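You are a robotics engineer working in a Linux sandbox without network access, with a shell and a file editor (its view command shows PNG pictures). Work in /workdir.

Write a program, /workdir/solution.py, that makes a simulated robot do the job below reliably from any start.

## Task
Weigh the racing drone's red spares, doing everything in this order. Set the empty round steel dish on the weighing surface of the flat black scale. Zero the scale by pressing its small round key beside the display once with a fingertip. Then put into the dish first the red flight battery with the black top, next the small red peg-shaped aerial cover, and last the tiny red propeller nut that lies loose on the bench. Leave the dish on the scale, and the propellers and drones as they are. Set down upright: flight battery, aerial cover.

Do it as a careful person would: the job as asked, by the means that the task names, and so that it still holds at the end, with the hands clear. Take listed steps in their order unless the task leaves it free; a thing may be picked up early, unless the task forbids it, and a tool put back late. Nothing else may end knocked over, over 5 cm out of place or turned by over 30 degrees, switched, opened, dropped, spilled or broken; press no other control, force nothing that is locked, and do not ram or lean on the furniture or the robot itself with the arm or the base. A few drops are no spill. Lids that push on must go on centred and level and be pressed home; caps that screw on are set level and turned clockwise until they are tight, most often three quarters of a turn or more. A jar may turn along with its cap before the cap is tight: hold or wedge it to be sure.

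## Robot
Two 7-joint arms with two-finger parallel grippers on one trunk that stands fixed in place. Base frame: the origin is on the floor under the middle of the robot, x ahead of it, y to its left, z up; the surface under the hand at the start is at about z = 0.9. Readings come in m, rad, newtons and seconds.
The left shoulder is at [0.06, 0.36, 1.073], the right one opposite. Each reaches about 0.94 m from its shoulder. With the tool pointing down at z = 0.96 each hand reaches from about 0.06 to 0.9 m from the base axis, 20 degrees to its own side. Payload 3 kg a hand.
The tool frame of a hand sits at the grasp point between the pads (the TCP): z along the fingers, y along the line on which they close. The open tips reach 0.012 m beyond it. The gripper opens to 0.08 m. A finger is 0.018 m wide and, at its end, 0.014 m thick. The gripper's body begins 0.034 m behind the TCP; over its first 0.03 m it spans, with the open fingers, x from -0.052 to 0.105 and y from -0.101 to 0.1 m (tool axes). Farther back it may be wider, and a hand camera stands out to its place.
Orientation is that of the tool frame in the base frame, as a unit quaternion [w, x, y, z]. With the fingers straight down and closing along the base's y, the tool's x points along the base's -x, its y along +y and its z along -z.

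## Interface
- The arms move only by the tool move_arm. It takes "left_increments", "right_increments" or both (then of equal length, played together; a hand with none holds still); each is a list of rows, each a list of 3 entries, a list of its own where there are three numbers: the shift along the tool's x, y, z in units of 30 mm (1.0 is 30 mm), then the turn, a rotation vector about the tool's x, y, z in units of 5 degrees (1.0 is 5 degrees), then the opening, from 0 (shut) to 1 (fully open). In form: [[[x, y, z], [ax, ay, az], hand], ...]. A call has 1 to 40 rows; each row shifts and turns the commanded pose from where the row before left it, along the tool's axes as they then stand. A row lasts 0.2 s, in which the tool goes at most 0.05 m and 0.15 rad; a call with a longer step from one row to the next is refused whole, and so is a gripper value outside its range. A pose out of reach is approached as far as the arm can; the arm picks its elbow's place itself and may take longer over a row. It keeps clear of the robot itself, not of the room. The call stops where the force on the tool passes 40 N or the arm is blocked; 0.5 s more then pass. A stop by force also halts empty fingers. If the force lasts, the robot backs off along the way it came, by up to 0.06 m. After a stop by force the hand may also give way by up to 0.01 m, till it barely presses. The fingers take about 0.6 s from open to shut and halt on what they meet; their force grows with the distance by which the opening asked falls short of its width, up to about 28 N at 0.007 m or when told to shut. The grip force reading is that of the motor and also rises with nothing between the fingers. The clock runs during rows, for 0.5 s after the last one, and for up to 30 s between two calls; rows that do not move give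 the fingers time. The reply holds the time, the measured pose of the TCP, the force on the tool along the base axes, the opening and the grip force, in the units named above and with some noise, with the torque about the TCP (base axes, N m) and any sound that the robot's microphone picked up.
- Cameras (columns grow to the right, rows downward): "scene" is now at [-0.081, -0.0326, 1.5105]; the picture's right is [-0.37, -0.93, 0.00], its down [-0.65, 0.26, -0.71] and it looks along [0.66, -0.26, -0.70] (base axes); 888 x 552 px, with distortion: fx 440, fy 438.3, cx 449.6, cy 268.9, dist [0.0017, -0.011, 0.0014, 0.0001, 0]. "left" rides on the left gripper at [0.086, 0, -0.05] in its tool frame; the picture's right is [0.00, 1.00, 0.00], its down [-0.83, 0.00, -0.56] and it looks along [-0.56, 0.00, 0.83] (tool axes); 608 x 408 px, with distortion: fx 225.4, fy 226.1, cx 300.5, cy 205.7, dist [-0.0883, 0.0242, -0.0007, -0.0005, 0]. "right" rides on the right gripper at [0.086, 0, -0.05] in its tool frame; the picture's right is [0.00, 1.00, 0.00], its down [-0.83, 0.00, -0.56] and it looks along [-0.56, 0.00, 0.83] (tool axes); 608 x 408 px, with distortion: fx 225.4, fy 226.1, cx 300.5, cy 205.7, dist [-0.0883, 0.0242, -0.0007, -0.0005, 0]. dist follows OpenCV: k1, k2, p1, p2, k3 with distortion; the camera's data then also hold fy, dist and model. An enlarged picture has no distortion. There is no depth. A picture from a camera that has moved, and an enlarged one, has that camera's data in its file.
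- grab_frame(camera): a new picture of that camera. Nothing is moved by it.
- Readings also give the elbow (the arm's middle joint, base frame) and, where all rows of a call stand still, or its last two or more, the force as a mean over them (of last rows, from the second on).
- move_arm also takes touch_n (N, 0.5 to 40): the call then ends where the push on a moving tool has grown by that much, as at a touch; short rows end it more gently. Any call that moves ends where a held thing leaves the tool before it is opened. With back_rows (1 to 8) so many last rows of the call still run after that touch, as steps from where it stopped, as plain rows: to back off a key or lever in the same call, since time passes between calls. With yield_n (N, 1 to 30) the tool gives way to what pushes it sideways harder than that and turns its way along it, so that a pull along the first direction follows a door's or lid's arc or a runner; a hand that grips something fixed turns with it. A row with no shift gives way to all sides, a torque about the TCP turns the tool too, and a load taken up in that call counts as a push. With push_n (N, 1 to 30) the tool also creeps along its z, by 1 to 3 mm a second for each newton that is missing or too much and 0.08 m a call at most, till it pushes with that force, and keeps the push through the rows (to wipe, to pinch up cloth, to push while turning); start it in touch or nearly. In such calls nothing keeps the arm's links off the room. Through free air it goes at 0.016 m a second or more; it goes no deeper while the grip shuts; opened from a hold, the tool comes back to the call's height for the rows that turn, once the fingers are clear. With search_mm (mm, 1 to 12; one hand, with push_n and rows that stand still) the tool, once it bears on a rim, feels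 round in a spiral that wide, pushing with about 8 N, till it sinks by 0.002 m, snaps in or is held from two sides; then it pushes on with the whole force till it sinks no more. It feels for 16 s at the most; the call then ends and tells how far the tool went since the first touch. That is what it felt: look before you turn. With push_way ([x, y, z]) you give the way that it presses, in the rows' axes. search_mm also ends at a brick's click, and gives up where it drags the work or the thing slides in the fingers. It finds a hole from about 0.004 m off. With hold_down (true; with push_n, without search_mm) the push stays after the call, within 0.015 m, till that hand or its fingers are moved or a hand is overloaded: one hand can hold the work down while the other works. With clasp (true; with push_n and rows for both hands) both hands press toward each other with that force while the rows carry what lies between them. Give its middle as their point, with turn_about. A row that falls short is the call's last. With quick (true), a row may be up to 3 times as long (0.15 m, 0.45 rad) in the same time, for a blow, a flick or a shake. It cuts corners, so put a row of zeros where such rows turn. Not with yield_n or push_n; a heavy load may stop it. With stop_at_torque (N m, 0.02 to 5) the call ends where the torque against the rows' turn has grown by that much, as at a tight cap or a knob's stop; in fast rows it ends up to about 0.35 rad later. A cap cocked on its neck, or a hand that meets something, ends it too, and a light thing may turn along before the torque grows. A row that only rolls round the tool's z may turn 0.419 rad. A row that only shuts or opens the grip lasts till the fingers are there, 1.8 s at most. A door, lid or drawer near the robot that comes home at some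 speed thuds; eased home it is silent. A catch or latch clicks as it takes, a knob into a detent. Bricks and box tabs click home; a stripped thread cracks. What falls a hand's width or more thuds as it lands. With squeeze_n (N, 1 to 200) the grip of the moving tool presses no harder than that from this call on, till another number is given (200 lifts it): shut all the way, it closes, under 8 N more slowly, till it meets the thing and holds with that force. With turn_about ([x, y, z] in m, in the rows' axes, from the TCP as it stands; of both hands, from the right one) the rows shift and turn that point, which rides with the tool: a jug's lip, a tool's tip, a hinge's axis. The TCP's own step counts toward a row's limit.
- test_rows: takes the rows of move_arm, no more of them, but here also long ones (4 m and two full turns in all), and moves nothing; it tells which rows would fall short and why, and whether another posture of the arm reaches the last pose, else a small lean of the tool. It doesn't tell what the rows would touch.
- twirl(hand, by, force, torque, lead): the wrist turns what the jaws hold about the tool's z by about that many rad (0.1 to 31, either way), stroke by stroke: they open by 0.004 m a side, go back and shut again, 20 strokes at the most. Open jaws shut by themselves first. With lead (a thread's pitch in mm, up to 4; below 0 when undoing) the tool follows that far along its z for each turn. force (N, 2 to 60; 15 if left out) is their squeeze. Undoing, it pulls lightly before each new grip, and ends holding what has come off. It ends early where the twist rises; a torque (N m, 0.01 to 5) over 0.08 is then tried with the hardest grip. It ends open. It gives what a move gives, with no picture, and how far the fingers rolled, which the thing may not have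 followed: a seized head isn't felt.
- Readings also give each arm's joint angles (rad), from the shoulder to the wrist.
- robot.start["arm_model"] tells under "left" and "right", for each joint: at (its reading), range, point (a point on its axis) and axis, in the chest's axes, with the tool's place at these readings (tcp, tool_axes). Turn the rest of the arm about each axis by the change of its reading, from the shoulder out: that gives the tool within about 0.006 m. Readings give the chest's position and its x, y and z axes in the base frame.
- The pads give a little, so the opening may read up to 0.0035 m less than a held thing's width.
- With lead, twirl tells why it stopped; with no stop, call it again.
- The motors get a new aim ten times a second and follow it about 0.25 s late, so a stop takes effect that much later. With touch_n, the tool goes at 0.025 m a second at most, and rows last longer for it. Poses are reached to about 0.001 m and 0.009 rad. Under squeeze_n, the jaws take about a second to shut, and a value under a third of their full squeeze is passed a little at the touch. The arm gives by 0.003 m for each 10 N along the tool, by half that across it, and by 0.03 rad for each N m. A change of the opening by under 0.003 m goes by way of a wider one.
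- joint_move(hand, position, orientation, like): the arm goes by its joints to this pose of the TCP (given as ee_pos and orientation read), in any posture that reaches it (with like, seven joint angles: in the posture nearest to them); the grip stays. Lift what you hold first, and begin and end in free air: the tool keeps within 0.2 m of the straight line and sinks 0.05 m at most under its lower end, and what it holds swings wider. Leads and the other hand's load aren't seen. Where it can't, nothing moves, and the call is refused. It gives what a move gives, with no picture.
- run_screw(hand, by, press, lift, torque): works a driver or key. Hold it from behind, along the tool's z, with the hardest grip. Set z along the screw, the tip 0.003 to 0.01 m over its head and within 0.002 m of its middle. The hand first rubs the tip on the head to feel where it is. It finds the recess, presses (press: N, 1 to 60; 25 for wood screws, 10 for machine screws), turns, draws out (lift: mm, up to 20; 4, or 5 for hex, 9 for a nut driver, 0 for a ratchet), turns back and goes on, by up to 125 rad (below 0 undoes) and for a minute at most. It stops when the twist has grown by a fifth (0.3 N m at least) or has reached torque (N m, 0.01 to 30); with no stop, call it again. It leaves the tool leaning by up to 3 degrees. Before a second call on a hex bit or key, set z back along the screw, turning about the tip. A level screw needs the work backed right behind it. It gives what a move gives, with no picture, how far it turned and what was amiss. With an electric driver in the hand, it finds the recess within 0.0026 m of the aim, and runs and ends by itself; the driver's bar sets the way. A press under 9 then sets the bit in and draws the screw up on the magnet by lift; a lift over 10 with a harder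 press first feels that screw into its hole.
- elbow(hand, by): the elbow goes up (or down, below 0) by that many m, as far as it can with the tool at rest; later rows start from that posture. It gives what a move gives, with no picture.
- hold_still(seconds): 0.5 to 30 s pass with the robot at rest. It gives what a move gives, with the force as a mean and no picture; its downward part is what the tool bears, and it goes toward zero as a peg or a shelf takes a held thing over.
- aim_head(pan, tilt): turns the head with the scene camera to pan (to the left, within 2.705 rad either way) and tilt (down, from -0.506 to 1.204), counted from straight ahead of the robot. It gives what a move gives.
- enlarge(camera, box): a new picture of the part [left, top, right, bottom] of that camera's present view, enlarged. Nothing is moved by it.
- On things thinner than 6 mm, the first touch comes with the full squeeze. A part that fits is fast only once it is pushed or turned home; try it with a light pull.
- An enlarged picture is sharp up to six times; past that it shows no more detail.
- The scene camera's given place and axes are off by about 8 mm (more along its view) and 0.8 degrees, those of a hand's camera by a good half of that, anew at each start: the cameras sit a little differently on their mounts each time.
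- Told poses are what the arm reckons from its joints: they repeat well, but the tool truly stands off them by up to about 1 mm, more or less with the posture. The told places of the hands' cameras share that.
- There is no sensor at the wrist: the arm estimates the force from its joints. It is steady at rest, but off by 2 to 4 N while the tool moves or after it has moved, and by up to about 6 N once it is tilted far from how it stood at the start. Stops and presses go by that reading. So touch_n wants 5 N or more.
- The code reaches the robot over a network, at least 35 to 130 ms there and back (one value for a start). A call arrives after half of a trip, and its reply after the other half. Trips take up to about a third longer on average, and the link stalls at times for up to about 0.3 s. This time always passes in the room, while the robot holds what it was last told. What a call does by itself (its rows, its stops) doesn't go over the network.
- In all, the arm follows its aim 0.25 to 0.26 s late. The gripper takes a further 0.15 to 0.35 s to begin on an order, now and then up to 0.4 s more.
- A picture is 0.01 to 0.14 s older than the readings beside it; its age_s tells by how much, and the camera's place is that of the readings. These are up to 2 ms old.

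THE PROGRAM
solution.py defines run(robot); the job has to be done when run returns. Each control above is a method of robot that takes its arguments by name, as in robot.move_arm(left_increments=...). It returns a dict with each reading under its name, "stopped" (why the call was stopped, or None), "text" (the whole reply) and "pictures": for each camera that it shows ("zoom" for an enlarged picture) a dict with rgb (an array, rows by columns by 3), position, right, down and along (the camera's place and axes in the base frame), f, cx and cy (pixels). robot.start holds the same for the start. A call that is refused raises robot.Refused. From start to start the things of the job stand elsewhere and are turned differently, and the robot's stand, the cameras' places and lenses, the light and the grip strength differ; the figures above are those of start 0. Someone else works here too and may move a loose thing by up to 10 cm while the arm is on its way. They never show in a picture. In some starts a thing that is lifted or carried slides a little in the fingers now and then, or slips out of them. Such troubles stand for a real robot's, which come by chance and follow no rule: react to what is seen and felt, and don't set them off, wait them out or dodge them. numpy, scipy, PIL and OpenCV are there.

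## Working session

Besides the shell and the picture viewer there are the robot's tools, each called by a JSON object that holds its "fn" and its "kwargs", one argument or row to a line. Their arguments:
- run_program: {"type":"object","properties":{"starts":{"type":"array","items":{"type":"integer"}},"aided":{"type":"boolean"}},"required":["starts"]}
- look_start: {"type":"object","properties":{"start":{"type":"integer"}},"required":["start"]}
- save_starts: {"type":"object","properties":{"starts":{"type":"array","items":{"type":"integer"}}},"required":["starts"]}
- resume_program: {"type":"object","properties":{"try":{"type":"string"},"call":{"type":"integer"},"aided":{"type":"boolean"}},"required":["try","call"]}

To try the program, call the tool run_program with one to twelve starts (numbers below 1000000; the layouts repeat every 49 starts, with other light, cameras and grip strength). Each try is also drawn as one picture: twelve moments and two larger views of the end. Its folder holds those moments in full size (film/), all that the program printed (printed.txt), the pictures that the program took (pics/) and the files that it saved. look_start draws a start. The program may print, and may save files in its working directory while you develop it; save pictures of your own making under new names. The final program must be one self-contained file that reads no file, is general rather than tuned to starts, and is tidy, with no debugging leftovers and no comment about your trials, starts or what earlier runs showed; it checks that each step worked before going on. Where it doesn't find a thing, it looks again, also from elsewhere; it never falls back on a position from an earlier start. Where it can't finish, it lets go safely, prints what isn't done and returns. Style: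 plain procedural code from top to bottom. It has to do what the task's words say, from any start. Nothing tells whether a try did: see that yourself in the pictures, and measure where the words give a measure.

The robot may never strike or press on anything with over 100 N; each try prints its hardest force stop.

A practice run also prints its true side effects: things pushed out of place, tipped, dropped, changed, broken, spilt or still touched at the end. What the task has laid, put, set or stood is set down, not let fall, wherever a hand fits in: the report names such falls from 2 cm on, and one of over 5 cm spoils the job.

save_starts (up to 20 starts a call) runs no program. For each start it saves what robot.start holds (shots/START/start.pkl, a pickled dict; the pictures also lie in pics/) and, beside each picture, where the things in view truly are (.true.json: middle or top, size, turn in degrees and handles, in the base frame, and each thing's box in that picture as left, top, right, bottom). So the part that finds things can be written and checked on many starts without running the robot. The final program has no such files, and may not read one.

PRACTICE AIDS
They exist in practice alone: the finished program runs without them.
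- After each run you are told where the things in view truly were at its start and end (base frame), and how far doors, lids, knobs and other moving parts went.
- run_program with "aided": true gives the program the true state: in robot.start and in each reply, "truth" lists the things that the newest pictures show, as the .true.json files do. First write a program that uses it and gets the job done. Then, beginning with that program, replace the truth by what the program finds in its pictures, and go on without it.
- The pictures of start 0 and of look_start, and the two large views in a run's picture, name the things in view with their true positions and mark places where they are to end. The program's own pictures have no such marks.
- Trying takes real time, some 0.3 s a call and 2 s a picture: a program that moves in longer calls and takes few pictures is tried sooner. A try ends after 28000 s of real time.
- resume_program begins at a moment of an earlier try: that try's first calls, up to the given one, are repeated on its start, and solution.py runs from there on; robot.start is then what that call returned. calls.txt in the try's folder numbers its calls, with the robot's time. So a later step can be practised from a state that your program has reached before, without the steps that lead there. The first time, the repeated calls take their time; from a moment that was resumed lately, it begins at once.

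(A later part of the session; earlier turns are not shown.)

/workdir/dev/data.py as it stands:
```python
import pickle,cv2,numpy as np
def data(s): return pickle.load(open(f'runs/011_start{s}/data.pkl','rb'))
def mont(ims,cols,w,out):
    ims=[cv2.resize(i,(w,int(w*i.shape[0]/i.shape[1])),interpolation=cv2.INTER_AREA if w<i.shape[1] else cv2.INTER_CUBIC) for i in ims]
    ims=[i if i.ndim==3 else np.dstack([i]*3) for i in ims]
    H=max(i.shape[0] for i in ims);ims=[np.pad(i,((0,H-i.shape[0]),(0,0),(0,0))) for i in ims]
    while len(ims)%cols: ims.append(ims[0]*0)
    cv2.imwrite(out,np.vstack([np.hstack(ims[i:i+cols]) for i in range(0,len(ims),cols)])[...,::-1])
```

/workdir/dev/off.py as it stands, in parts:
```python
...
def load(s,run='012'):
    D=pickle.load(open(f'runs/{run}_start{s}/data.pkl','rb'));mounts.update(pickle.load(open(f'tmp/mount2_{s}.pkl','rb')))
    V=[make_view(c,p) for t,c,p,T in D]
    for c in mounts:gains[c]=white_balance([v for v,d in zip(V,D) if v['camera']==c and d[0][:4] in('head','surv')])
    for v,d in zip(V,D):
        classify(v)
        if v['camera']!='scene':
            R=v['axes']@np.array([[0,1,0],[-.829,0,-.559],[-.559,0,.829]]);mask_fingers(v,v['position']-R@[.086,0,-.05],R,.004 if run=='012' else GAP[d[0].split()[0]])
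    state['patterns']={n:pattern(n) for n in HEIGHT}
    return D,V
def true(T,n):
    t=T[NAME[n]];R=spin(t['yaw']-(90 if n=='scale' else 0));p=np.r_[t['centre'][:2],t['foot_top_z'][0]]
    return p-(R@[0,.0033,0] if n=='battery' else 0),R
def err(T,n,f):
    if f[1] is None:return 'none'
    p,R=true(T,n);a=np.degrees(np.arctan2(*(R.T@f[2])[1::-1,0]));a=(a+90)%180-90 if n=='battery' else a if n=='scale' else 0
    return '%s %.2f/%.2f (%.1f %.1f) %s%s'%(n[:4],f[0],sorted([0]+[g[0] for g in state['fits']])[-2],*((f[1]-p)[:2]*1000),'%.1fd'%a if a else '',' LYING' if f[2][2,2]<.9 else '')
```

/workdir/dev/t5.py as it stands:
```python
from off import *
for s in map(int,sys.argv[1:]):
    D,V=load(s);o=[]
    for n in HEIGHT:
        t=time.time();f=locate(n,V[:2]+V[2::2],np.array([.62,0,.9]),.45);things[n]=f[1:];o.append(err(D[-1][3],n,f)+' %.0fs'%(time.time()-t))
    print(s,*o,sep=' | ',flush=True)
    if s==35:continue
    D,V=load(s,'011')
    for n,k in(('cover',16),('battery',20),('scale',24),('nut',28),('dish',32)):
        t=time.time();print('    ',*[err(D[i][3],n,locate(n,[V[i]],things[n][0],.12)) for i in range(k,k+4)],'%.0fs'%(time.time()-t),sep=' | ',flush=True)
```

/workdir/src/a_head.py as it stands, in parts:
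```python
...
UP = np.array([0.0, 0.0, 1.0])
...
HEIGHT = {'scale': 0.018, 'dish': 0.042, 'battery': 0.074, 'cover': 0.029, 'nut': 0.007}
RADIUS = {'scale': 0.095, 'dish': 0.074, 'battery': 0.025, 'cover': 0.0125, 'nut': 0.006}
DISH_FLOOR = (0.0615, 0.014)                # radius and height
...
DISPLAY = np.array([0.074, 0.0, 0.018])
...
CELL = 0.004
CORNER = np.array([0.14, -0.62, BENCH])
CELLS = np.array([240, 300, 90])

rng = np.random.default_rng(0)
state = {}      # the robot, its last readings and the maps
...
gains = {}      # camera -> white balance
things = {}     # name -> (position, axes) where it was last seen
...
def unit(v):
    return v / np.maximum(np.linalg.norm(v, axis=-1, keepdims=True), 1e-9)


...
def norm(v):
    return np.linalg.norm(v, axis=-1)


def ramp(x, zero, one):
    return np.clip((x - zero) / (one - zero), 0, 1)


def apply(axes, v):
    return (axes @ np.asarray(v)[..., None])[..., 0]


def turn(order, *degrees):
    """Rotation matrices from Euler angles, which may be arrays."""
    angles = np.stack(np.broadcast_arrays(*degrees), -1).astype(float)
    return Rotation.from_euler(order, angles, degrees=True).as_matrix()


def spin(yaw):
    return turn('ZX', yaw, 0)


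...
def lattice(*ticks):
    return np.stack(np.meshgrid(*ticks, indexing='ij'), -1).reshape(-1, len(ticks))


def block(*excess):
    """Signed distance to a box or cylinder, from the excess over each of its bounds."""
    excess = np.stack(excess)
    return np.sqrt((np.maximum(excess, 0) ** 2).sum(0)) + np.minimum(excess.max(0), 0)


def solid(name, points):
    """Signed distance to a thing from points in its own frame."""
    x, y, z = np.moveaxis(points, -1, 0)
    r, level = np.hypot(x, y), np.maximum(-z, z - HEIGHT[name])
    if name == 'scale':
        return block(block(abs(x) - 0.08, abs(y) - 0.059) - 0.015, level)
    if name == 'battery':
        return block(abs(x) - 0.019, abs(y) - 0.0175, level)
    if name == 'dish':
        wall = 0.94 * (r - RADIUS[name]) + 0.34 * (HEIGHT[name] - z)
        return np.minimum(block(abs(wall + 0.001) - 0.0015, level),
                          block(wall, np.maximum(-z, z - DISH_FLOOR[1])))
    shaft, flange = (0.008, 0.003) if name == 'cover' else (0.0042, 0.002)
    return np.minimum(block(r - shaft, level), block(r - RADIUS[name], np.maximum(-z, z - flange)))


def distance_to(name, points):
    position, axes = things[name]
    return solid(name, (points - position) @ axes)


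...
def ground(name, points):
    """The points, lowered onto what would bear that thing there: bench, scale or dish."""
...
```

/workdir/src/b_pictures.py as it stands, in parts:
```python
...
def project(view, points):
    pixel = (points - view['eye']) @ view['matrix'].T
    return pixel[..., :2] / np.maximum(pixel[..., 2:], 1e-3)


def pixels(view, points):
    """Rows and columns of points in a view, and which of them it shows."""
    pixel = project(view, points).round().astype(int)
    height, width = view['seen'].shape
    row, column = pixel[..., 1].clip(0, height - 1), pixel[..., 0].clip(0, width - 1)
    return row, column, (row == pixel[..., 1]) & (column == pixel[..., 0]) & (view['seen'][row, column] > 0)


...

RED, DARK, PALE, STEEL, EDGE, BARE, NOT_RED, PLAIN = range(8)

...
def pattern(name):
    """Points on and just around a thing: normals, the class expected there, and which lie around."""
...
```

View /workdir/tmp/a.png

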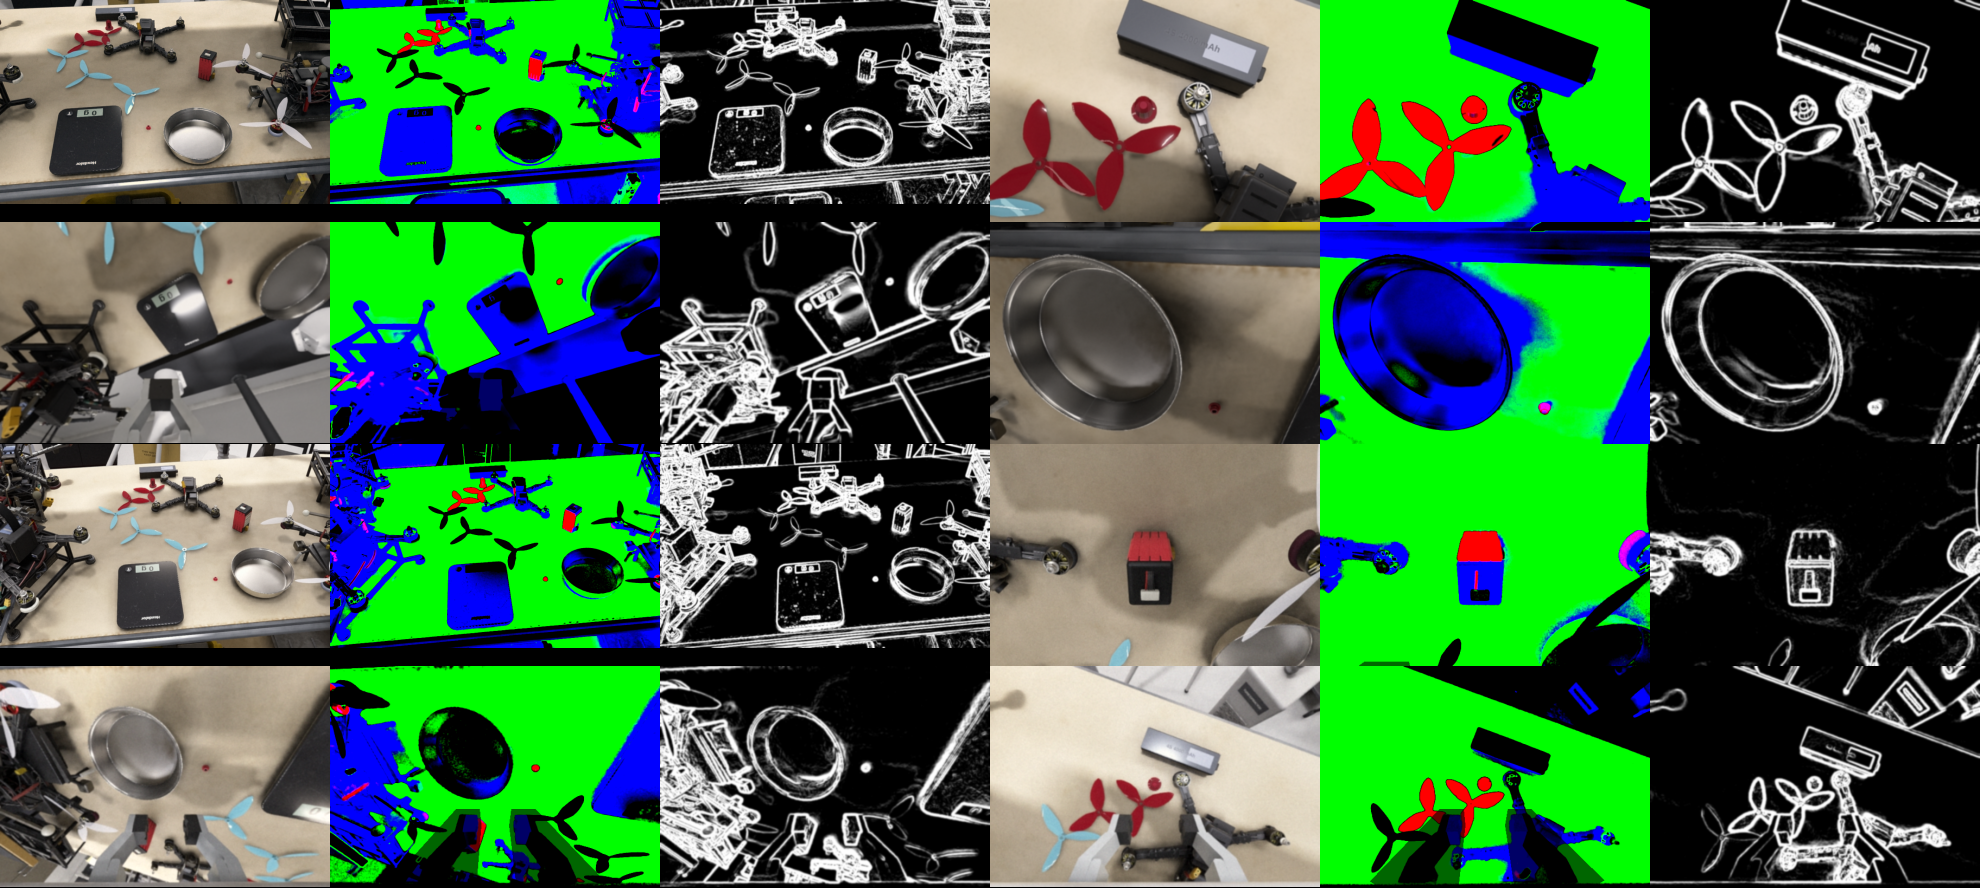

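```bash
cd /workdir && python - <<'E'
s=open('src/b_pictures.py').read()
s=s[:s.index('RED, DARK, PALE')]+'''RED, DARK, PALE, GREEN, GLOSSY, STEEL, EDGE, BARE, NOT_RED, PLAIN = range(10)


def classify(view):
    """Give each pixel its share in the classes above."""
    view['colour'] = cv2.GaussianBlur(view['rgb'].astype(np.float32), (0, 0), 0.7) * gains[view['camera']]
    r, g, b = cv2.split(view['colour'])
    tinge = g - (r + b) / 2
    red = ramp((r - 1.5 * g + 0.5 * b) / (r + 25), 0.1, 0.38)
    bare = (ramp((r - b) / np.minimum(0.2 * g + 3, 17), 0.75, 1.25) * ramp(r - b, 60, 50)
            * ramp(abs(tinge - 3), 11, 7) * ramp(g, 32, 45) * (1 - red))
    steel = (1 - bare) * (1 - red)
    dark = steel * ramp(g, 110, 60)
    green = ramp(tinge, 3, 8) * ramp(g - r, 0, 5) * ramp(g - r, 40, 30) * ramp(g, 60, 90)
    light = cv2.GaussianBlur(np.log(g + 30), (0, 0), 0.6)
    edge = cv2.magnitude(cv2.Sobel(light, -1, 1, 0), cv2.Sobel(light, -1, 0, 1))
    edge = cv2.GaussianBlur(ramp(edge, 0.1, 0.5), (0, 0), 1.5)
    view['classes'] = (255 * cv2.merge([
        red, dark, steel * ramp(g, 60, 100), green, (steel * (1 - green) + dark) / 2, steel * (1 - 0.6 * edge),
        edge, bare, 1 - red, (1 - red) * (1 - 0.7 * steel * ramp(g, 80, 45))])).astype(np.uint8)


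# ---------------------------------------------------------------- the map of the clutter

def stereo_points(first, second):
    """Points on whatever is not bare bench, from two views side by side."""
    base = second['eye'] - first['eye']
    right, focal = unit(base), 300
    down = unit(np.cross(first['matrix'][2], right))
    level = np.array([[focal, 0, 500], [0, focal, 270], [0, 0, 1]]) @ [right, down, np.cross(right, down)]
    pair = [cv2.warpPerspective((255 * ramp(view['colour'], 0, 255) ** 0.6).astype(np.uint8),
                                level @ np.linalg.inv(view['matrix']), (900, 540)) for view in (first, second)]
    matcher = cv2.StereoSGBM_create(0, 96, 5, 300, 2400, 1, uniquenessRatio=12, speckleWindowSize=60,
                                    speckleRange=1, mode=cv2.STEREO_SGBM_MODE_HH)
    shift = matcher.compute(*pair) / 16
    row, column = np.nonzero(shift > 15)
    depth = focal * norm(base) / shift[row, column]
    points = first['eye'] + depth[:, None] * np.c_[column, row, np.ones(len(row))] @ np.linalg.inv(level).T
    for view in (first, second):
        row, column, shown = pixels(view, points)
        points = points[shown & (ndimage.maximum_filter(view['classes'][..., BARE], 3)[row, column] < 128)]
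    return points


def cells_of(points):
    index = ((points - CORNER) / CELL).round().astype(int).clip(0, CELLS - 1)
    return index[..., 0], index[..., 1], index[..., 2]


def seen_through(views, points):
    """In how many of the views bare bench shows at these points."""
    count = np.zeros(len(points), int)
    for view in views:
        row, column, shown = pixels(view, points)
        count += shown & (ndimage.minimum_filter(view['classes'][..., BARE], 3)[row, column] > 128)
    return count


def map_heights(views):
    """The height of the clutter over each cell of the bench, and where the bench is bare."""
    hits, votes = np.zeros(CELLS, np.uint8), np.zeros(CELLS, np.uint8)
    for first, second in zip(views[::2], views[1::2]):
        points = stereo_points(first, second)
        hit = np.zeros(CELLS, np.uint8)
        hit[cells_of(points[((points > CORNER) & (points < CORNER + CELL * CELLS)).all(1)])] = 1
        hits += hit
        votes += ndimage.maximum_filter(hit, (1, 1, 3))
    cells = np.argwhere((votes >= 2) & (2 * hits > ndimage.maximum_filter(hits, (1, 1, 5))))
    cells = cells[seen_through(views, CORNER + CELL * cells) < 3]
    full = np.zeros(CELLS, np.float32)
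    full[tuple(cells.T)] = 1
    cells = cells[ndimage.uniform_filter(full, 5)[tuple(cells.T)] * 125 > 6.5]
    state['heights'] = np.zeros(CELLS[:2])
    np.maximum.at(state['heights'], (cells[:, 0], cells[:, 1]), CELL * cells[:, 2])
    state['bare'] = seen_through(views, bench_cells().reshape(-1, 3)).reshape(CELLS[:2]) >= 3


def bench_cells():
    return CORNER + CELL * lattice(range(CELLS[0]), range(CELLS[1]), [0]).reshape(*CELLS[:2], 3)


def map_clutter():
    """Take the things of the job out of the map, and tabulate the distance to what is left."""
    for name, (position, axes) in things.items():
        if name == 'scale':
            under = distance_to(name, bench_cells()) < 0.008
        else:
            under = norm(bench_cells() - position) < RADIUS[name] + (0.005 if name == 'cover' else 0.012)
        under &= state['heights'] < min(HEIGHT[name] + 0.035, 0.082)
        state['heights'][under], state['bare'][under] = 0, True
    levels = CELL * np.arange(CELLS[2])
    filled = (levels <= state['heights'][..., None]) & (state['heights'][..., None] > 0)
    state['room'] = ndimage.distance_transform_edt(~filled, CELL).astype(np.float32)


# ---------------------------------------------------------------- finding the things

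def outline(name, eyes, rays):
    """Cast rays from each eye (in the thing's frame) at a thing.

    Gives the points where they hit it or just pass it, and the class that a picture should show
    there; rays that pass far off come last, with the class -1.
    """
    margin = {'scale': 0.008, 'dish': 0.008, 'battery': 0.005}.get(name, 0.0035)
    centre = UP * HEIGHT[name] / 2
    reach = np.hypot(RADIUS[name] * (1.25 if name == 'scale' else 1), centre[2]) + margin
    sight = unit(centre - eyes)[:, None]
    across = unit(np.cross(sight, [0.31, 0.53, 0.79]))
    k = np.random.default_rng(0).permutation(rays)[:, None]
    points = centre + reach * np.sqrt(k / rays) * (np.cos(2.39996 * k) * across
                                                   + np.sin(2.39996 * k) * np.cross(sight, across))
    way = unit(points - eyes[:, None])
    points = points - reach * way
    nearest, miss = points.copy(), np.ones(points.shape[:2])
    for _ in range(32):
        distance = solid(name, points)
        closer = distance < miss
        nearest[closer], miss[closer] = points[closer], distance[closer]
        points += way * (np.maximum(distance, reach / 25) * (distance > 1e-4))[..., None]
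    x, y, z = np.moveaxis(nearest, -1, 0)
    paint, backdrop = RED, NOT_RED
    if name == 'scale':
        paint, backdrop = np.where((abs(x - DISPLAY[0]) < 0.0125) & (abs(y) < 0.03), GREEN, GLOSSY), BARE
    elif name == 'dish':
        ring = (z > HEIGHT[name] - 0.002) | (np.hypot(np.hypot(x, y) - DISH_FLOOR[0], z - DISH_FLOOR[1]) < 0.0015)
        paint, backdrop = np.where(ring, EDGE, STEEL), BARE
    elif name == 'battery':
        label = (abs(y) > 0.016) & (abs(x) < 0.0165)
        black = (abs(z - 0.0355) > 0.033) | (label & (abs(z - 0.039) > 0.023))
        paint, backdrop = np.where(black, DARK, np.where(label, PALE, RED)), PLAIN
    paint = np.where(miss <= 1e-4, paint, np.where(miss < margin, backdrop, -1))
    order = np.argsort(paint < 0, axis=1, kind='stable')[:, :(paint >= 0).sum(1).max()]
    return np.take_along_axis(nearest, order[..., None], 1), np.take_along_axis(paint, order, 1)


def agreement(view, positions, axes, points, paint):
    """How well one view shows an outline in each of these poses: 0 to 1, or -1 out of sight."""
    row, column, shown = pixels(view, positions[:, None] + points @ axes.transpose(0, 2, 1))
    value = view['classes'][row, column, paint]
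    score, weights, around = 0, 1e-6, 1
    for kind in np.flatnonzero(np.bincount(paint.ravel() + 1)[1:]):
        used = shown & (paint == kind)
        area = used.sum(1)
        share = (value * used).sum(1) / np.maximum(255 * area, 1)
        if kind >= BARE:
            around = 0.7 + 0.3 * share if kind == BARE else share ** 2
        else:
            weight = np.sqrt(area) * (3 if kind in (EDGE, GREEN) else 1)
            score, weights = score + weight * np.log(0.05 + 0.95 * share), weights + weight
    in_sight = (shown & (paint >= 0)).sum(1) > 0.6 * (paint >= 0).sum(1)
    return np.where(in_sight, np.exp(score / weights) * around, -1)


def consensus(scores):
    """The mean over the better views, since others may be blocked; two at least, if there are two."""
    scores = -np.sort(-np.array(scores), 0)
    needed = np.maximum(np.ceil((scores >= 0).sum(0) * 0.6), min(2, len(scores)))
    return (scores.clip(0) * (np.arange(len(scores))[:, None] < needed)).sum(0) / needed


def resting_poses(name):
    """The ways a thing can rest: its axes, and the height of its middle over the ground."""
    yaws = {'scale': range(0, 360, 15), 'battery': range(0, 180, 20)}.get(name, [0])
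    poses = [(spin(yaw), HEIGHT[name] / 2) for yaw in yaws]
    lying = {'battery': [(90, 0, 0.019), (90, 90, 0.019)], 'cover': [(100, 0, 0.01)]}.get(name, [])
    return poses + [(turn('ZYZ', yaw, tip, roll), height)
                    for tip, roll, height in lying for yaw in range(0, 360, 30)]


def refine(name, views, position, axes, spread):
    """Slide and turn a pose on its ground till it fits best; gives the score, position and axes."""
    centre = UP * HEIGHT[name] / 2
    for stage, shrink in enumerate((1, 0.8, 0.6, 0.4, 0.25, 0.15, 0)):
        if stage % 2 == 0:
            outlines = [outline(name, [(view['eye'] - position) @ axes] * np.ones((1, 3)), 1000 + 4000 // len(views))
                        for view in views]
        steps = rng.normal(size=(60, 3)) * shrink * [spread, spread, 5 if name == 'scale' else 12]
        pivot, turned = position + axes @ centre, spin(steps[:, 2] * (name != 'dish')) @ axes
        if name in ('cover', 'nut') and axes[2, 2] > 0.9:
            turned[:] = axes
        moved = pivot + steps * [1, 1, 0] - turned @ centre
        score = consensus([agreement(view, moved, turned, *seen) for view, seen in zip(views, outlines)])
        best = np.argsort(-score)[:5]
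        position, axes = moved[best].mean(0), Rotation.from_matrix(turned[best]).mean().as_matrix()
    return score[0], position, axes


def locate(name, views, near, reach):
    """The best fit of a thing within reach of a point: its score, position and axes."""
    step = min(RADIUS[name] / 3, 0.012 if name == 'scale' else 0.006)
    ticks = np.arange(-reach, reach, step)
    spots = ground(name, near + lattice(ticks, ticks, [0]))
    kind, hints, looks = {'scale': GLOSSY, 'dish': STEEL}.get(name, RED), 0, 0
    for view in views:
        row, column, shown = pixels(view, spots + UP * min(HEIGHT[name] / 2, 0.025))
        hint = (shown & (view['classes'][row, column, kind] > 80)).reshape(len(ticks), -1)
        hints = hints + ndimage.maximum_filter(hint, 9 if name == 'battery' else 3).ravel() * shown
        looks = looks + shown
    clutter = ndimage.minimum_filter(state['heights'], 5)[cells_of(spots)[:2]]
    spots = spots[(hints > 0.4 * looks) & (clutter < HEIGHT[name] + 0.02)]
    if not len(spots):
        return 0, None, None
    views = sorted(views, key=lambda view: -pixels(view, spots)[2].mean())
    rests = resting_poses(name)
    axes = np.repeat([rest[0] for rest in rests], len(spots), 0)
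    positions = np.vstack([spots + UP * rest[1] for rest in rests]) - axes @ (UP * HEIGHT[name] / 2)
    points, paint = state['outlines'][name]
    for count, used in ((100, views[:4]), (400, views)):
        score = []
        for part in np.array_split(np.arange(len(axes)), len(axes) // 1500 + 1):
            sides = [(apply(axes[part].transpose(0, 2, 1), view['eye'] - positions[part]) @ SIGHTS.T).argmax(1)
                     for view in used]
            score.append(consensus([agreement(view, positions[part], axes[part], points[k, :count], paint[k, :count])
                                    for view, k in zip(used, sides)]))
        best = np.argsort(-np.concatenate(score))[:800]
        positions, axes = positions[best], axes[best]
    fits = []
    while len(positions) and len(fits) < 3:
        fits.append(refine(name, views, positions[0], axes[0], step))
        other = (norm(positions - positions[0]) > RADIUS[name]) | (abs(axes[:, 2] - axes[0, 2]).max(1) > 0.5)
        positions, axes = positions[other], axes[other]
    state['fits'] = fits  #DEBUG
    return max(fits, key=lambda fit: fit[0])


'''
open('src/b_pictures.py','w').write(s)
s=open('src/a_head.py').read()
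s=s.replace('''rng = np.random''','''# Directions, spread evenly over the sphere, from which the things' outlines are tabulated.
SIGHTS = np.array([(np.sqrt(1 - z * z) * np.cos(2.39996 * k), np.sqrt(1 - z * z) * np.sin(2.39996 * k), z)
                   for k, z in enumerate(np.linspace(-1, 1, 400))])

rng = np.random''')
open('src/a_head.py','w').write(s)
s=open('dev/off.py').read()
s=s.replace("    state['patterns']={n:pattern(n) for n in HEIGHT}\n","    if 'outlines' not in state:t=time.time();state['outlines']={n:outline(n,SIGHTS*.35,500) for n in HEIGHT};print('outlines',time.time()-t)\n")
open('dev/off.py','w').write(s)
s=open('dev/t5.py').read()
s=s.replace("o=[]","o=[];map_heights(V[2:])").replace("    if s==35","    map_clutter();pickle.dump(({k:state[k] for k in('room','heights','bare')},dict(things)),open(f'tmp/world{s}.pkl','wb'))\n    if s==35").replace("range(k,k+4)","(k,k+1,k+3)")
open('dev/t5.py','w').write(s)
E
export OMP_NUM_THREADS=1; python dev/t5.py 3 5 25 35 > tmp/o1 & python dev/t5.py 10 6 17 > tmp/o2; wait; cat tmp/o1 tmp/o2
```

```text
outlines 2.7476420402526855
3 | scal 0.87/0.68 (0.3 -1.3) 0.1d 4s | dish 0.72/0.48 (-0.6 -1.2)  2s | batt 0.52/0.27 (0.9 -2.3) -0.7d 4s | cove 0.74/0.54 (-0.9 -0.6)  2s | nut 0.65/0.65 (-0.5 -0.6)  2s
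     | cove 0.82/0.59 (-1.2 -2.0)  | cove 0.85/0.49 (-1.2 -2.1)  | cove 0.86/0.56 (-1.3 -2.1)  | 1s
     | batt 0.76/0.28 (1.0 -2.0) 0.8d | batt 0.80/0.27 (0.7 -2.1) -0.6d | batt 0.60/0.29 (-0.0 -4.0) 10.9d | 1s
     | scal 0.70/0.68 (-174.7 76.3) 129.8d | scal 0.68/0.68 (-0.3 -2.8) 2.7d | scal 0.71/0.68 (-1.1 -2.2) 1.9d | 1s
     | nut 0.74/0.74 (0.7 -1.9)  | nut 0.78/0.78 (0.5 -1.6)  | nut 0.80/0.80 (0.2 -1.7)  | 1s
     | dish 0.65/0.42 (-1.5 -1.9)  | dish 0.69/0.37 (-0.7 0.8)  | dish 0.66/0.44 (-1.0 0.6)  | 1s
5 | scal 0.87/0.65 (0.2 -0.8) 0.1d 4s | dish 0.74/0.48 (0.1 -0.3)  3s | batt 0.53/0.26 (-0.2 -0.3) -1.8d 4s | cove 0.74/0.47 (0.1 -0.8)  2s | nut 0.65/0.65 (-0.2 -0.1)  3s
     | cove 0.82/0.45 (-0.2 -1.9)  | cove 0.81/0.45 (-0.0 -2.3)  | cove 0.83/0.47 (-0.2 -2.3)  | 1s
     | batt 0.51/0.29 (3.2 0.5) 12.4d | batt 0.54/0.34 (2.6 0.6) 10.9d | batt 0.63/0.37 (0.8 -0.1) 5.3d | 1s
     | scal 0.67/0.65 (-115.5 24.6) 127.7d | scal 0.66/0.65 (-123.3 35.7) 129.8d | scal 0.70/0.69 (-0.1 -2.3) 2.0d | 1s
     | nut 0.72/0.72 (1.0 -1.5)  | nut 0.81/0.81 (1.3 -0.8)  | nut 0.84/0.83 (1.4 -0.3)  | 1s
     | dish 0.67/0.35 (0.6 -1.1)  | dish 0.73/0.40 (0.2 0.4)  | dish 0.70/0.47 (0.9 -0.3)  | 1s
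25 | scal 0.89/0.57 (0.9 -0.4) -0.2d 4s | dish 0.67/0.50 (-0.3 -0.5)  2s | batt 0.52/0.28 (-1.0 -2.1) -3.7d 4s | cove 0.72/0.53 (-1.3 -0.1)  2s | nut 0.60/0.34 (-0.6 0.2)  2s
     | cove 0.81/0.60 (-1.2 -1.5)  | cove 0.84/0.51 (-1.2 -1.8)  | cove 0.85/0.57 (-1.3 -2.2)  | 1s
     | batt 0.77/0.30 (1.3 -1.6) 0.1d | batt 0.78/0.32 (0.8 -1.3) -1.1d | batt 0.78/0.30 (0.1 -1.7) 0.6d | 1s
     | scal 0.71/0.67 (-0.7 -2.1) 1.0d | scal 0.73/0.65 (-0.1 -1.9) 0.8d | scal 0.75/0.68 (-0.7 -2.4) 1.3d | 1s
     | nut 0.72/0.72 (-0.3 -2.2)  | nut 0.78/0.78 (-0.1 -1.7)  | nut 0.80/0.80 (-0.2 -1.4)  | 1s
     | dish 0.64/0.40 (0.0 -1.5)  | dish 0.71/0.40 (-1.5 0.4)  | dish 0.65/0.44 (-1.1 0.9)  | 1s
35 | scal 0.86/0.55 (2.4 0.1) 0.9d 4s | dish 0.72/0.49 (2.4 -0.2)  3s | batt 0.52/0.22 (1.8 -0.5) -6.3d 4s | cove 0.79/0.51 (0.9 0.8)  2s | nut 0.66/0.33 (2.6 -0.0)  2s
outlines 2.2787845134735107
10 | scal 0.87/0.55 (1.8 0.8) -0.5d 4s | dish 0.73/0.51 (0.4 1.8)  3s | batt 0.60/0.25 (-0.4 2.4) -1.0d 4s | cove 0.77/0.48 (-0.3 0.4)  2s | nut 0.65/0.32 (0.5 1.9)  2s
     | cove 0.83/0.46 (-0.9 0.7)  | cove 0.83/0.45 (-1.1 1.0)  | cove 0.83/0.45 (-1.1 0.9)  | 1s
     | batt 0.64/0.30 (-0.6 2.2) -0.5d | batt 0.62/0.35 (-0.9 2.1) 0.9d | batt 0.59/0.38 (-0.0 2.3) -0.0d | 1s
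     | scal 0.69/0.53 (-1.3 1.3) 0.8d | scal 0.70/0.50 (-1.0 0.7) 2.1d | scal 0.72/0.65 (-1.7 0.7) 1.7d | 1s
     | nut 0.75/0.74 (-0.5 1.5)  | nut 0.83/0.83 (-0.1 1.6)  | nut 0.84/0.84 (-0.2 2.2)  | 1s
     | dish 0.71/0.36 (-1.6 1.9)  | dish 0.73/0.40 (-1.3 2.6)  | dish 0.69/0.44 (-1.0 2.9)  | 2s
6 | scal 0.88/0.51 (-1.6 -0.9) 0.3d 4s | dish 0.72/0.50 (-1.6 0.1)  3s | batt 0.55/0.54 (-3.1 -0.7) -1.9d 4s | cove 0.76/0.50 (-2.7 0.1)  2s | nut 0.64/0.33 (-1.9 -0.1)  2s
     | cove 0.83/0.45 (-2.3 0.4)  | cove 0.83/0.45 (-2.2 0.2)  | cove 0.84/0.46 (-2.2 0.5)  | 1s
     | batt 0.77/0.32 (-1.6 -0.9) 0.6d | batt 0.77/0.30 (-2.0 -0.9) 0.6d | batt 0.82/0.34 (-1.8 -0.4) 0.5d | 1s
     | scal 0.73/0.56 (-2.9 0.2) 0.4d | scal 0.74/0.62 (-2.9 -0.1) 0.6d | scal 0.77/0.70 (-3.0 0.5) 0.3d | 1s
     | nut 0.74/0.74 (-2.2 -0.3)  | nut 0.80/0.80 (-1.5 -0.4)  | nut 0.66/0.66 (-1.2 0.6)  | 1s
     | dish 0.70/0.33 (-1.5 0.3)  | dish 0.74/0.37 (-2.8 1.3)  | dish 0.72/0.45 (-1.9 1.3)  | 1s
17 | scal 0.89/0.51 (0.3 -0.2) -0.4d 4s | dish 0.70/0.50 (-1.9 -0.2)  2s | batt 0.51/0.25 (-1.8 -1.1) -0.5d 4s | cove 0.72/0.48 (-2.4 -0.8)  2s | nut 0.64/0.34 (-1.5 -1.0)  2s
     | cove 0.80/0.45 (-2.9 -1.6)  | cove 0.83/0.45 (-2.2 -1.4)  | cove 0.86/0.45 (-2.4 -1.7)  | 1s
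     | batt 0.79/0.26 (-0.9 -2.0) -1.2d | batt 0.79/0.29 (-1.9 -1.9) -0.8d | batt 0.60/0.30 (3.3 -0.1) -19.3d | 1s
     | scal 0.74/0.65 (-2.4 -1.7) 0.9d | scal 0.76/0.50 (-2.1 -1.1) 0.1d | scal 0.80/0.68 (-2.4 -2.2) 0.7d | 1s
     | nut 0.75/0.75 (-2.0 -1.1)  | nut 0.81/0.81 (-2.0 -1.0)  | nut 0.83/0.83 (-1.6 -0.9)  | 1s
     | dish 0.70/0.37 (-2.8 -0.8)  | dish 0.73/0.38 (-2.9 1.5)  | dish 0.67/0.46 (-1.9 1.7)  | 1s
```

```bash
cd /workdir && sed -i 's/weight = np.sqrt(area) \* (3/weight = np.sqrt((paint == kind).sum(1)) * (3/' src/b_pictures.py && cat >> dev/off.py <<'E'
COL={RED:(255,0,0),DARK:(0,0,255),PALE:(255,255,255),GREEN:(0,255,0),GLOSSY:(0,0,255),STEEL:(0,255,255),EDGE:(255,0,255)}
def overlay(v,n,p,R,size=300):
    X=p+R@(UP*HEIGHT[n]/2);u=project(v,X);k=1.4*np.hypot(RADIUS[n],HEIGHT[n]/2)*v['lens'][0,0]/((X-v['eye'])@v['matrix'][2])/(size/2)
    M=np.array([[k,0,u[0]-size/2*k],[0,k,u[1]-size/2*k]]);im=cv2.warpAffine((255*(v['rgb']/255)**.7).astype(np.uint8),M,(size,size),flags=cv2.WARP_INVERSE_MAP|cv2.INTER_CUBIC)
    P,c=outline(n,((v['eye']-p)@R)[None],5000)
    for q,cc in zip(((project(v,p+P[0]@R.T)-u)/k+size/2).astype(int),c[0]):
        if cc in COL and q.min()>=0 and q.max()<size:im[q[1],q[0]]=COL[cc]
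    return im
E
cat > dev/t7.py <<'E'
from off import *
ims=[]
for s in(3,5,10,17):
    D,V=load(s,'011')
    for i in(1,8,15,22,23):
        f=refine('battery',[V[i]],*true(D[i][3],'battery'),.002);state['fits']=[f];print(err(D[i][3],'battery',f),end='|');ims.append(overlay(V[i],'battery',*f[1:],340))
    print()
mont(ims,5,340,'tmp/a.png')
E
python dev/t7.py
```

```text
outlines 1.7770695686340332
batt 0.64/0.00 (-0.8 -1.1) 1.2d|batt 0.41/0.00 (-0.7 -1.0) -5.5d|batt 0.56/0.00 (2.0 -2.1) 5.7d|batt 0.84/0.00 (-0.1 -1.6) -0.5d|batt 0.81/0.00 (0.7 -2.6) 0.4d|
batt 0.60/0.00 (-1.0 -0.1) 4.4d|batt 0.00/0.00 (1.1 -0.4) -3.8d|batt 0.00/0.00 (0.1 1.2) 3.6d|batt 0.58/0.00 (0.3 -0.1) 2.2d|batt 0.64/0.00 (1.4 -0.1) 5.2d|
batt 0.47/0.00 (0.2 1.3) -1.7d|batt 0.47/0.00 (0.8 2.0) -5.4d|batt 0.63/0.00 (-1.0 3.9) -3.7d|batt 0.70/0.00 (-1.1 2.1) -0.5d|batt 0.59/0.00 (-0.3 2.2) 0.2d|
batt 0.55/0.00 (-2.3 -0.9) -1.1d|batt 0.42/0.00 (-1.4 -1.4) 6.2d|batt 0.55/0.00 (-1.6 -2.1) 4.6d|batt 0.84/0.00 (-2.2 -1.8) -0.4d|batt 0.81/0.00 (-1.2 -1.7) -1.1d|
```

View /workdir/tmp/a.png

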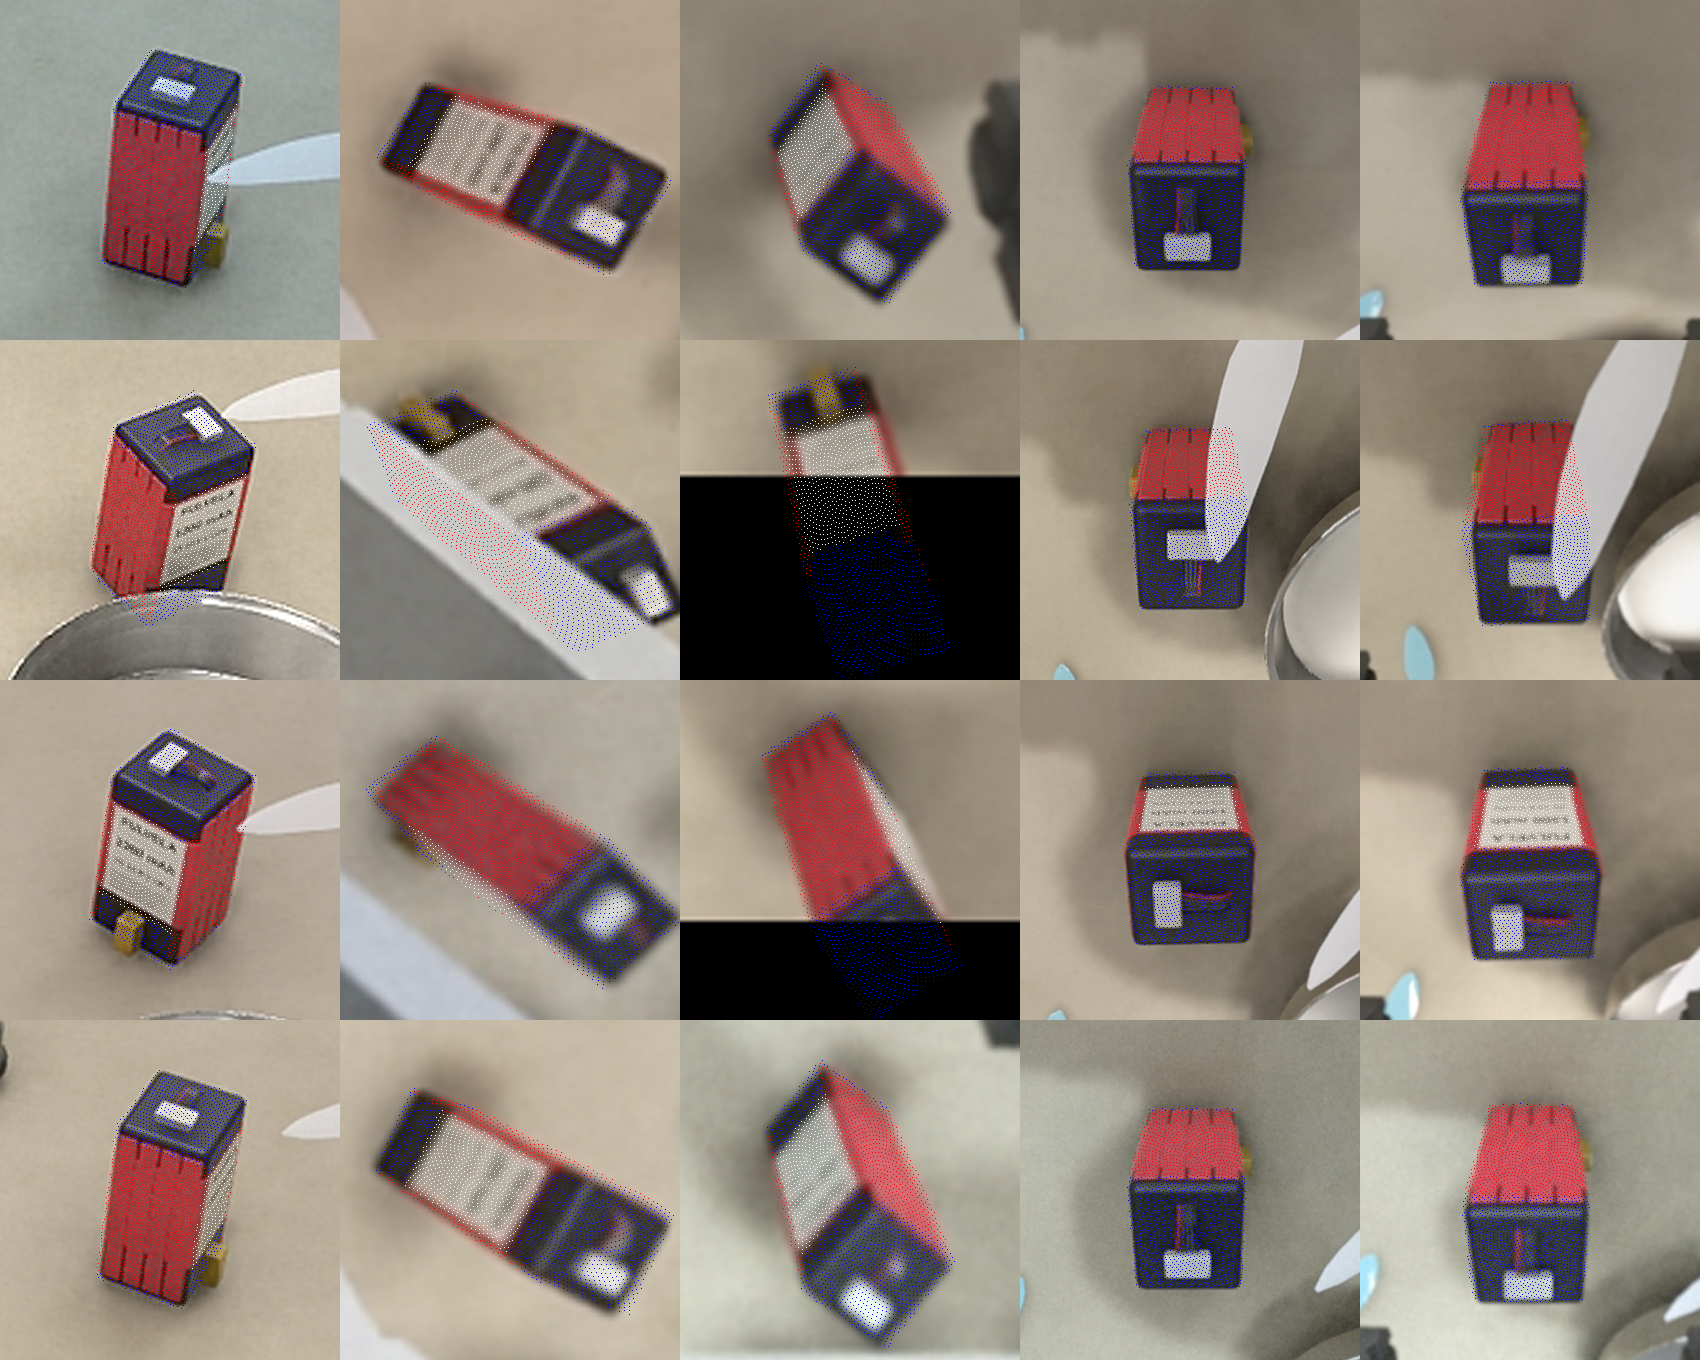

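```bash
cd /workdir && python - <<'E'
s=open('src/b_pictures.py').read()
a=s.index('def refine(');b=s.index('def locate(')
s=s[:a]+'''def refine(name, views, position, axes, spread, normal=UP):
    """Slide and turn a pose in the plane with that normal till it fits best: score, position, axes."""
    centre = UP * HEIGHT[name] / 2
    pivot = position + axes @ centre
    views = [view for view in views if pixels(view, pivot)[2]] or views
    swing = 0.1 if name == 'scale' else 0.25 * (name == 'battery' or axes[:, 2] @ normal < 0.9)
    for shrink in (1, 0.7, 0.45, 0.3, 0.15):
        angles = np.unique(np.linspace(-swing, swing, 5)) * shrink
        turned = Rotation.from_rotvec(angles[:, None] * normal).as_matrix() @ axes
        which = np.arange(150) % len(turned)
        pivots = pivot + np.cross(rng.normal(size=(150, 3)), normal) * spread * shrink
        pivots[:len(turned)] = pivot
        scores = []
        for view in views:
            points, paint = outline(name, (view['eye'] - pivot) @ turned + centre, 500 + 3000 // len(views))
            scores.append(agreement(view, pivots - turned[which] @ centre, turned[which], points[which], paint[which]))
        score = consensus(scores)
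        pivot, axes = pivots[score.argmax()], turned[which[score.argmax()]]
    return score.max(), pivot - axes @ centre, axes


'''+s[b:]
s=s.replace("steel * ramp(g, 60, 100), green","(1 - red) * ramp(g, 60, 100), green")
s=s.replace("weight = np.sqrt((paint == kind).sum(1)) * (3 if kind in (EDGE, GREEN) else 1)","weight = (paint == kind).sum(1) * {RED: 3, EDGE: 8, GREEN: 10}.get(kind, 1)")
s=s.replace("""label = (abs(y) > 0.016) & (abs(x) < 0.0165)""","""label = (abs(y) > 0.016) & (abs(x) < 0.0155)""")
open('src/b_pictures.py','w').write(s)
s=open('src/a_head.py').read()
s=s.replace("block(abs(x) - 0.019, abs(y) - 0.0175, level)","block(abs(x) - 0.0172, abs(y) - 0.0155, level + 0.002) - 0.002")
open('src/a_head.py','w').write(s)
E
export OMP_NUM_THREADS=1; python dev/t5.py 3 5 25 35 > tmp/o1 & python dev/t5.py 10 6 17 > tmp/o2; wait; cat tmp/o1 tmp/o2 | grep -E 'batt|scal'
```

```text
3 | scal 0.87/0.43 (0.5 -3.0) 1.6d 4s | dish 0.72/0.50 (-0.6 -0.7)  2s | batt 0.76/0.50 (-0.7 -1.1) -3.0d 4s | cove 0.74/0.55 (-0.9 -0.8)  2s | nut 0.65/0.65 (-0.6 -0.6)  2s
     | batt 0.78/0.13 (1.1 -1.8) -0.8d | batt 0.82/0.37 (0.8 -2.5) -0.5d | batt 0.87/0.40 (0.6 -2.5) 0.9d | 2s
     | scal 0.68/0.35 (-0.6 -1.1) 1.7d | scal 0.70/0.34 (-0.7 -2.3) 0.9d | scal 0.72/0.40 (-1.3 -1.2) 1.6d | 2s
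5 | scal 0.88/0.34 (1.8 -0.9) 0.4d 4s | dish 0.74/0.51 (0.6 -0.1)  2s | batt 0.69/0.35 (0.1 -0.8) -2.0d 4s | cove 0.75/0.49 (0.3 -0.6)  2s | nut 0.66/0.66 (-0.1 -0.2)  2s
     | batt 0.51/0.32 (2.2 0.2) 11.6d | batt 0.56/0.34 (1.9 0.6) 8.0d | batt 0.69/0.46 (1.0 -0.5) 4.1d | 2s
     | scal 0.67/0.35 (0.4 -2.0) 2.1d | scal 0.66/0.33 (0.1 -0.8) 0.4d | scal 0.71/0.41 (0.1 -1.1) 2.0d | 2s
25 | scal 0.88/0.39 (0.3 -0.8) 0.4d 4s | dish 0.67/0.50 (-0.4 -0.4)  2s | batt 0.73/0.34 (0.9 -1.9) 1.5d 4s | cove 0.72/0.53 (-1.7 0.5)  2s | nut 0.60/0.35 (-0.8 -0.1)  2s
     | batt 0.78/0.23 (1.0 -1.4) -2.2d | batt 0.81/0.44 (1.0 -1.7) -0.0d | batt 0.82/0.40 (0.7 -1.6) -1.4d | 2s
     | scal 0.72/0.43 (-0.9 -1.6) 1.3d | scal 0.74/0.38 (-0.7 -2.1) 1.3d | scal 0.75/0.41 (-1.2 -2.6) 1.7d | 2s
35 | scal 0.87/0.32 (1.6 0.0) 1.7d 4s | dish 0.71/0.54 (2.4 -0.3)  2s | batt 0.77/0.37 (2.9 -0.5) 1.5d 4s | cove 0.78/0.52 (0.9 0.8)  2s | nut 0.67/0.34 (2.4 -0.2)  2s
10 | scal 0.87/0.40 (1.3 0.7) -0.4d 4s | dish 0.73/0.50 (-0.0 1.1)  2s | batt 0.77/0.33 (-0.6 1.9) -2.0d 4s | cove 0.77/0.49 (-0.3 0.5)  2s | nut 0.65/0.32 (0.6 1.8)  2s
     | batt 0.72/0.30 (-0.6 1.9) 0.9d | batt 0.73/0.33 (-0.6 1.9) 0.1d | batt 0.72/0.35 (-0.4 2.0) 0.9d | 2s
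     | scal 0.70/0.34 (-2.1 1.9) 0.4d | scal 0.71/0.35 (-1.8 1.9) 0.4d | scal 0.73/0.39 (-1.5 1.7) 0.9d | 2s
6 | scal 0.89/0.34 (-1.0 -0.6) 1.3d 4s | dish 0.71/0.52 (-0.9 0.7)  2s | batt 0.76/0.37 (-3.6 0.1) 0.5d 4s | cove 0.78/0.50 (-2.8 -0.0)  2s | nut 0.64/0.33 (-1.7 -0.1)  2s
     | batt 0.78/0.28 (-1.7 -1.0) 0.8d | batt 0.80/0.36 (-1.7 -0.7) 0.8d | batt 0.87/0.40 (-1.7 -0.5) 1.2d | 2s
     | scal 0.74/0.40 (-2.5 0.4) 0.0d | scal 0.75/0.36 (-2.8 -0.3) 0.4d | scal 0.77/0.43 (-3.1 0.2) 0.4d | 2s
17 | scal 0.88/0.40 (0.4 -0.6)  4s | dish 0.70/0.53 (-1.2 0.2)  2s | batt 0.75/0.36 (-1.9 -1.2) 1.2d 4s | cove 0.73/0.49 (-2.8 -1.1)  2s | nut 0.64/0.34 (-1.7 -0.7)  2s
     | batt 0.79/0.30 (-1.4 -1.8) 0.1d | batt 0.83/0.36 (-1.3 -1.8) -1.4d | batt 0.88/0.44 (-1.0 -1.9) -2.4d | 2s
     | scal 0.75/0.37 (-2.5 -2.0) 1.3d | scal 0.76/0.35 (-2.3 -1.8) 0.4d | scal 0.81/0.46 (-2.6 -1.7) 0.9d | 2s
```

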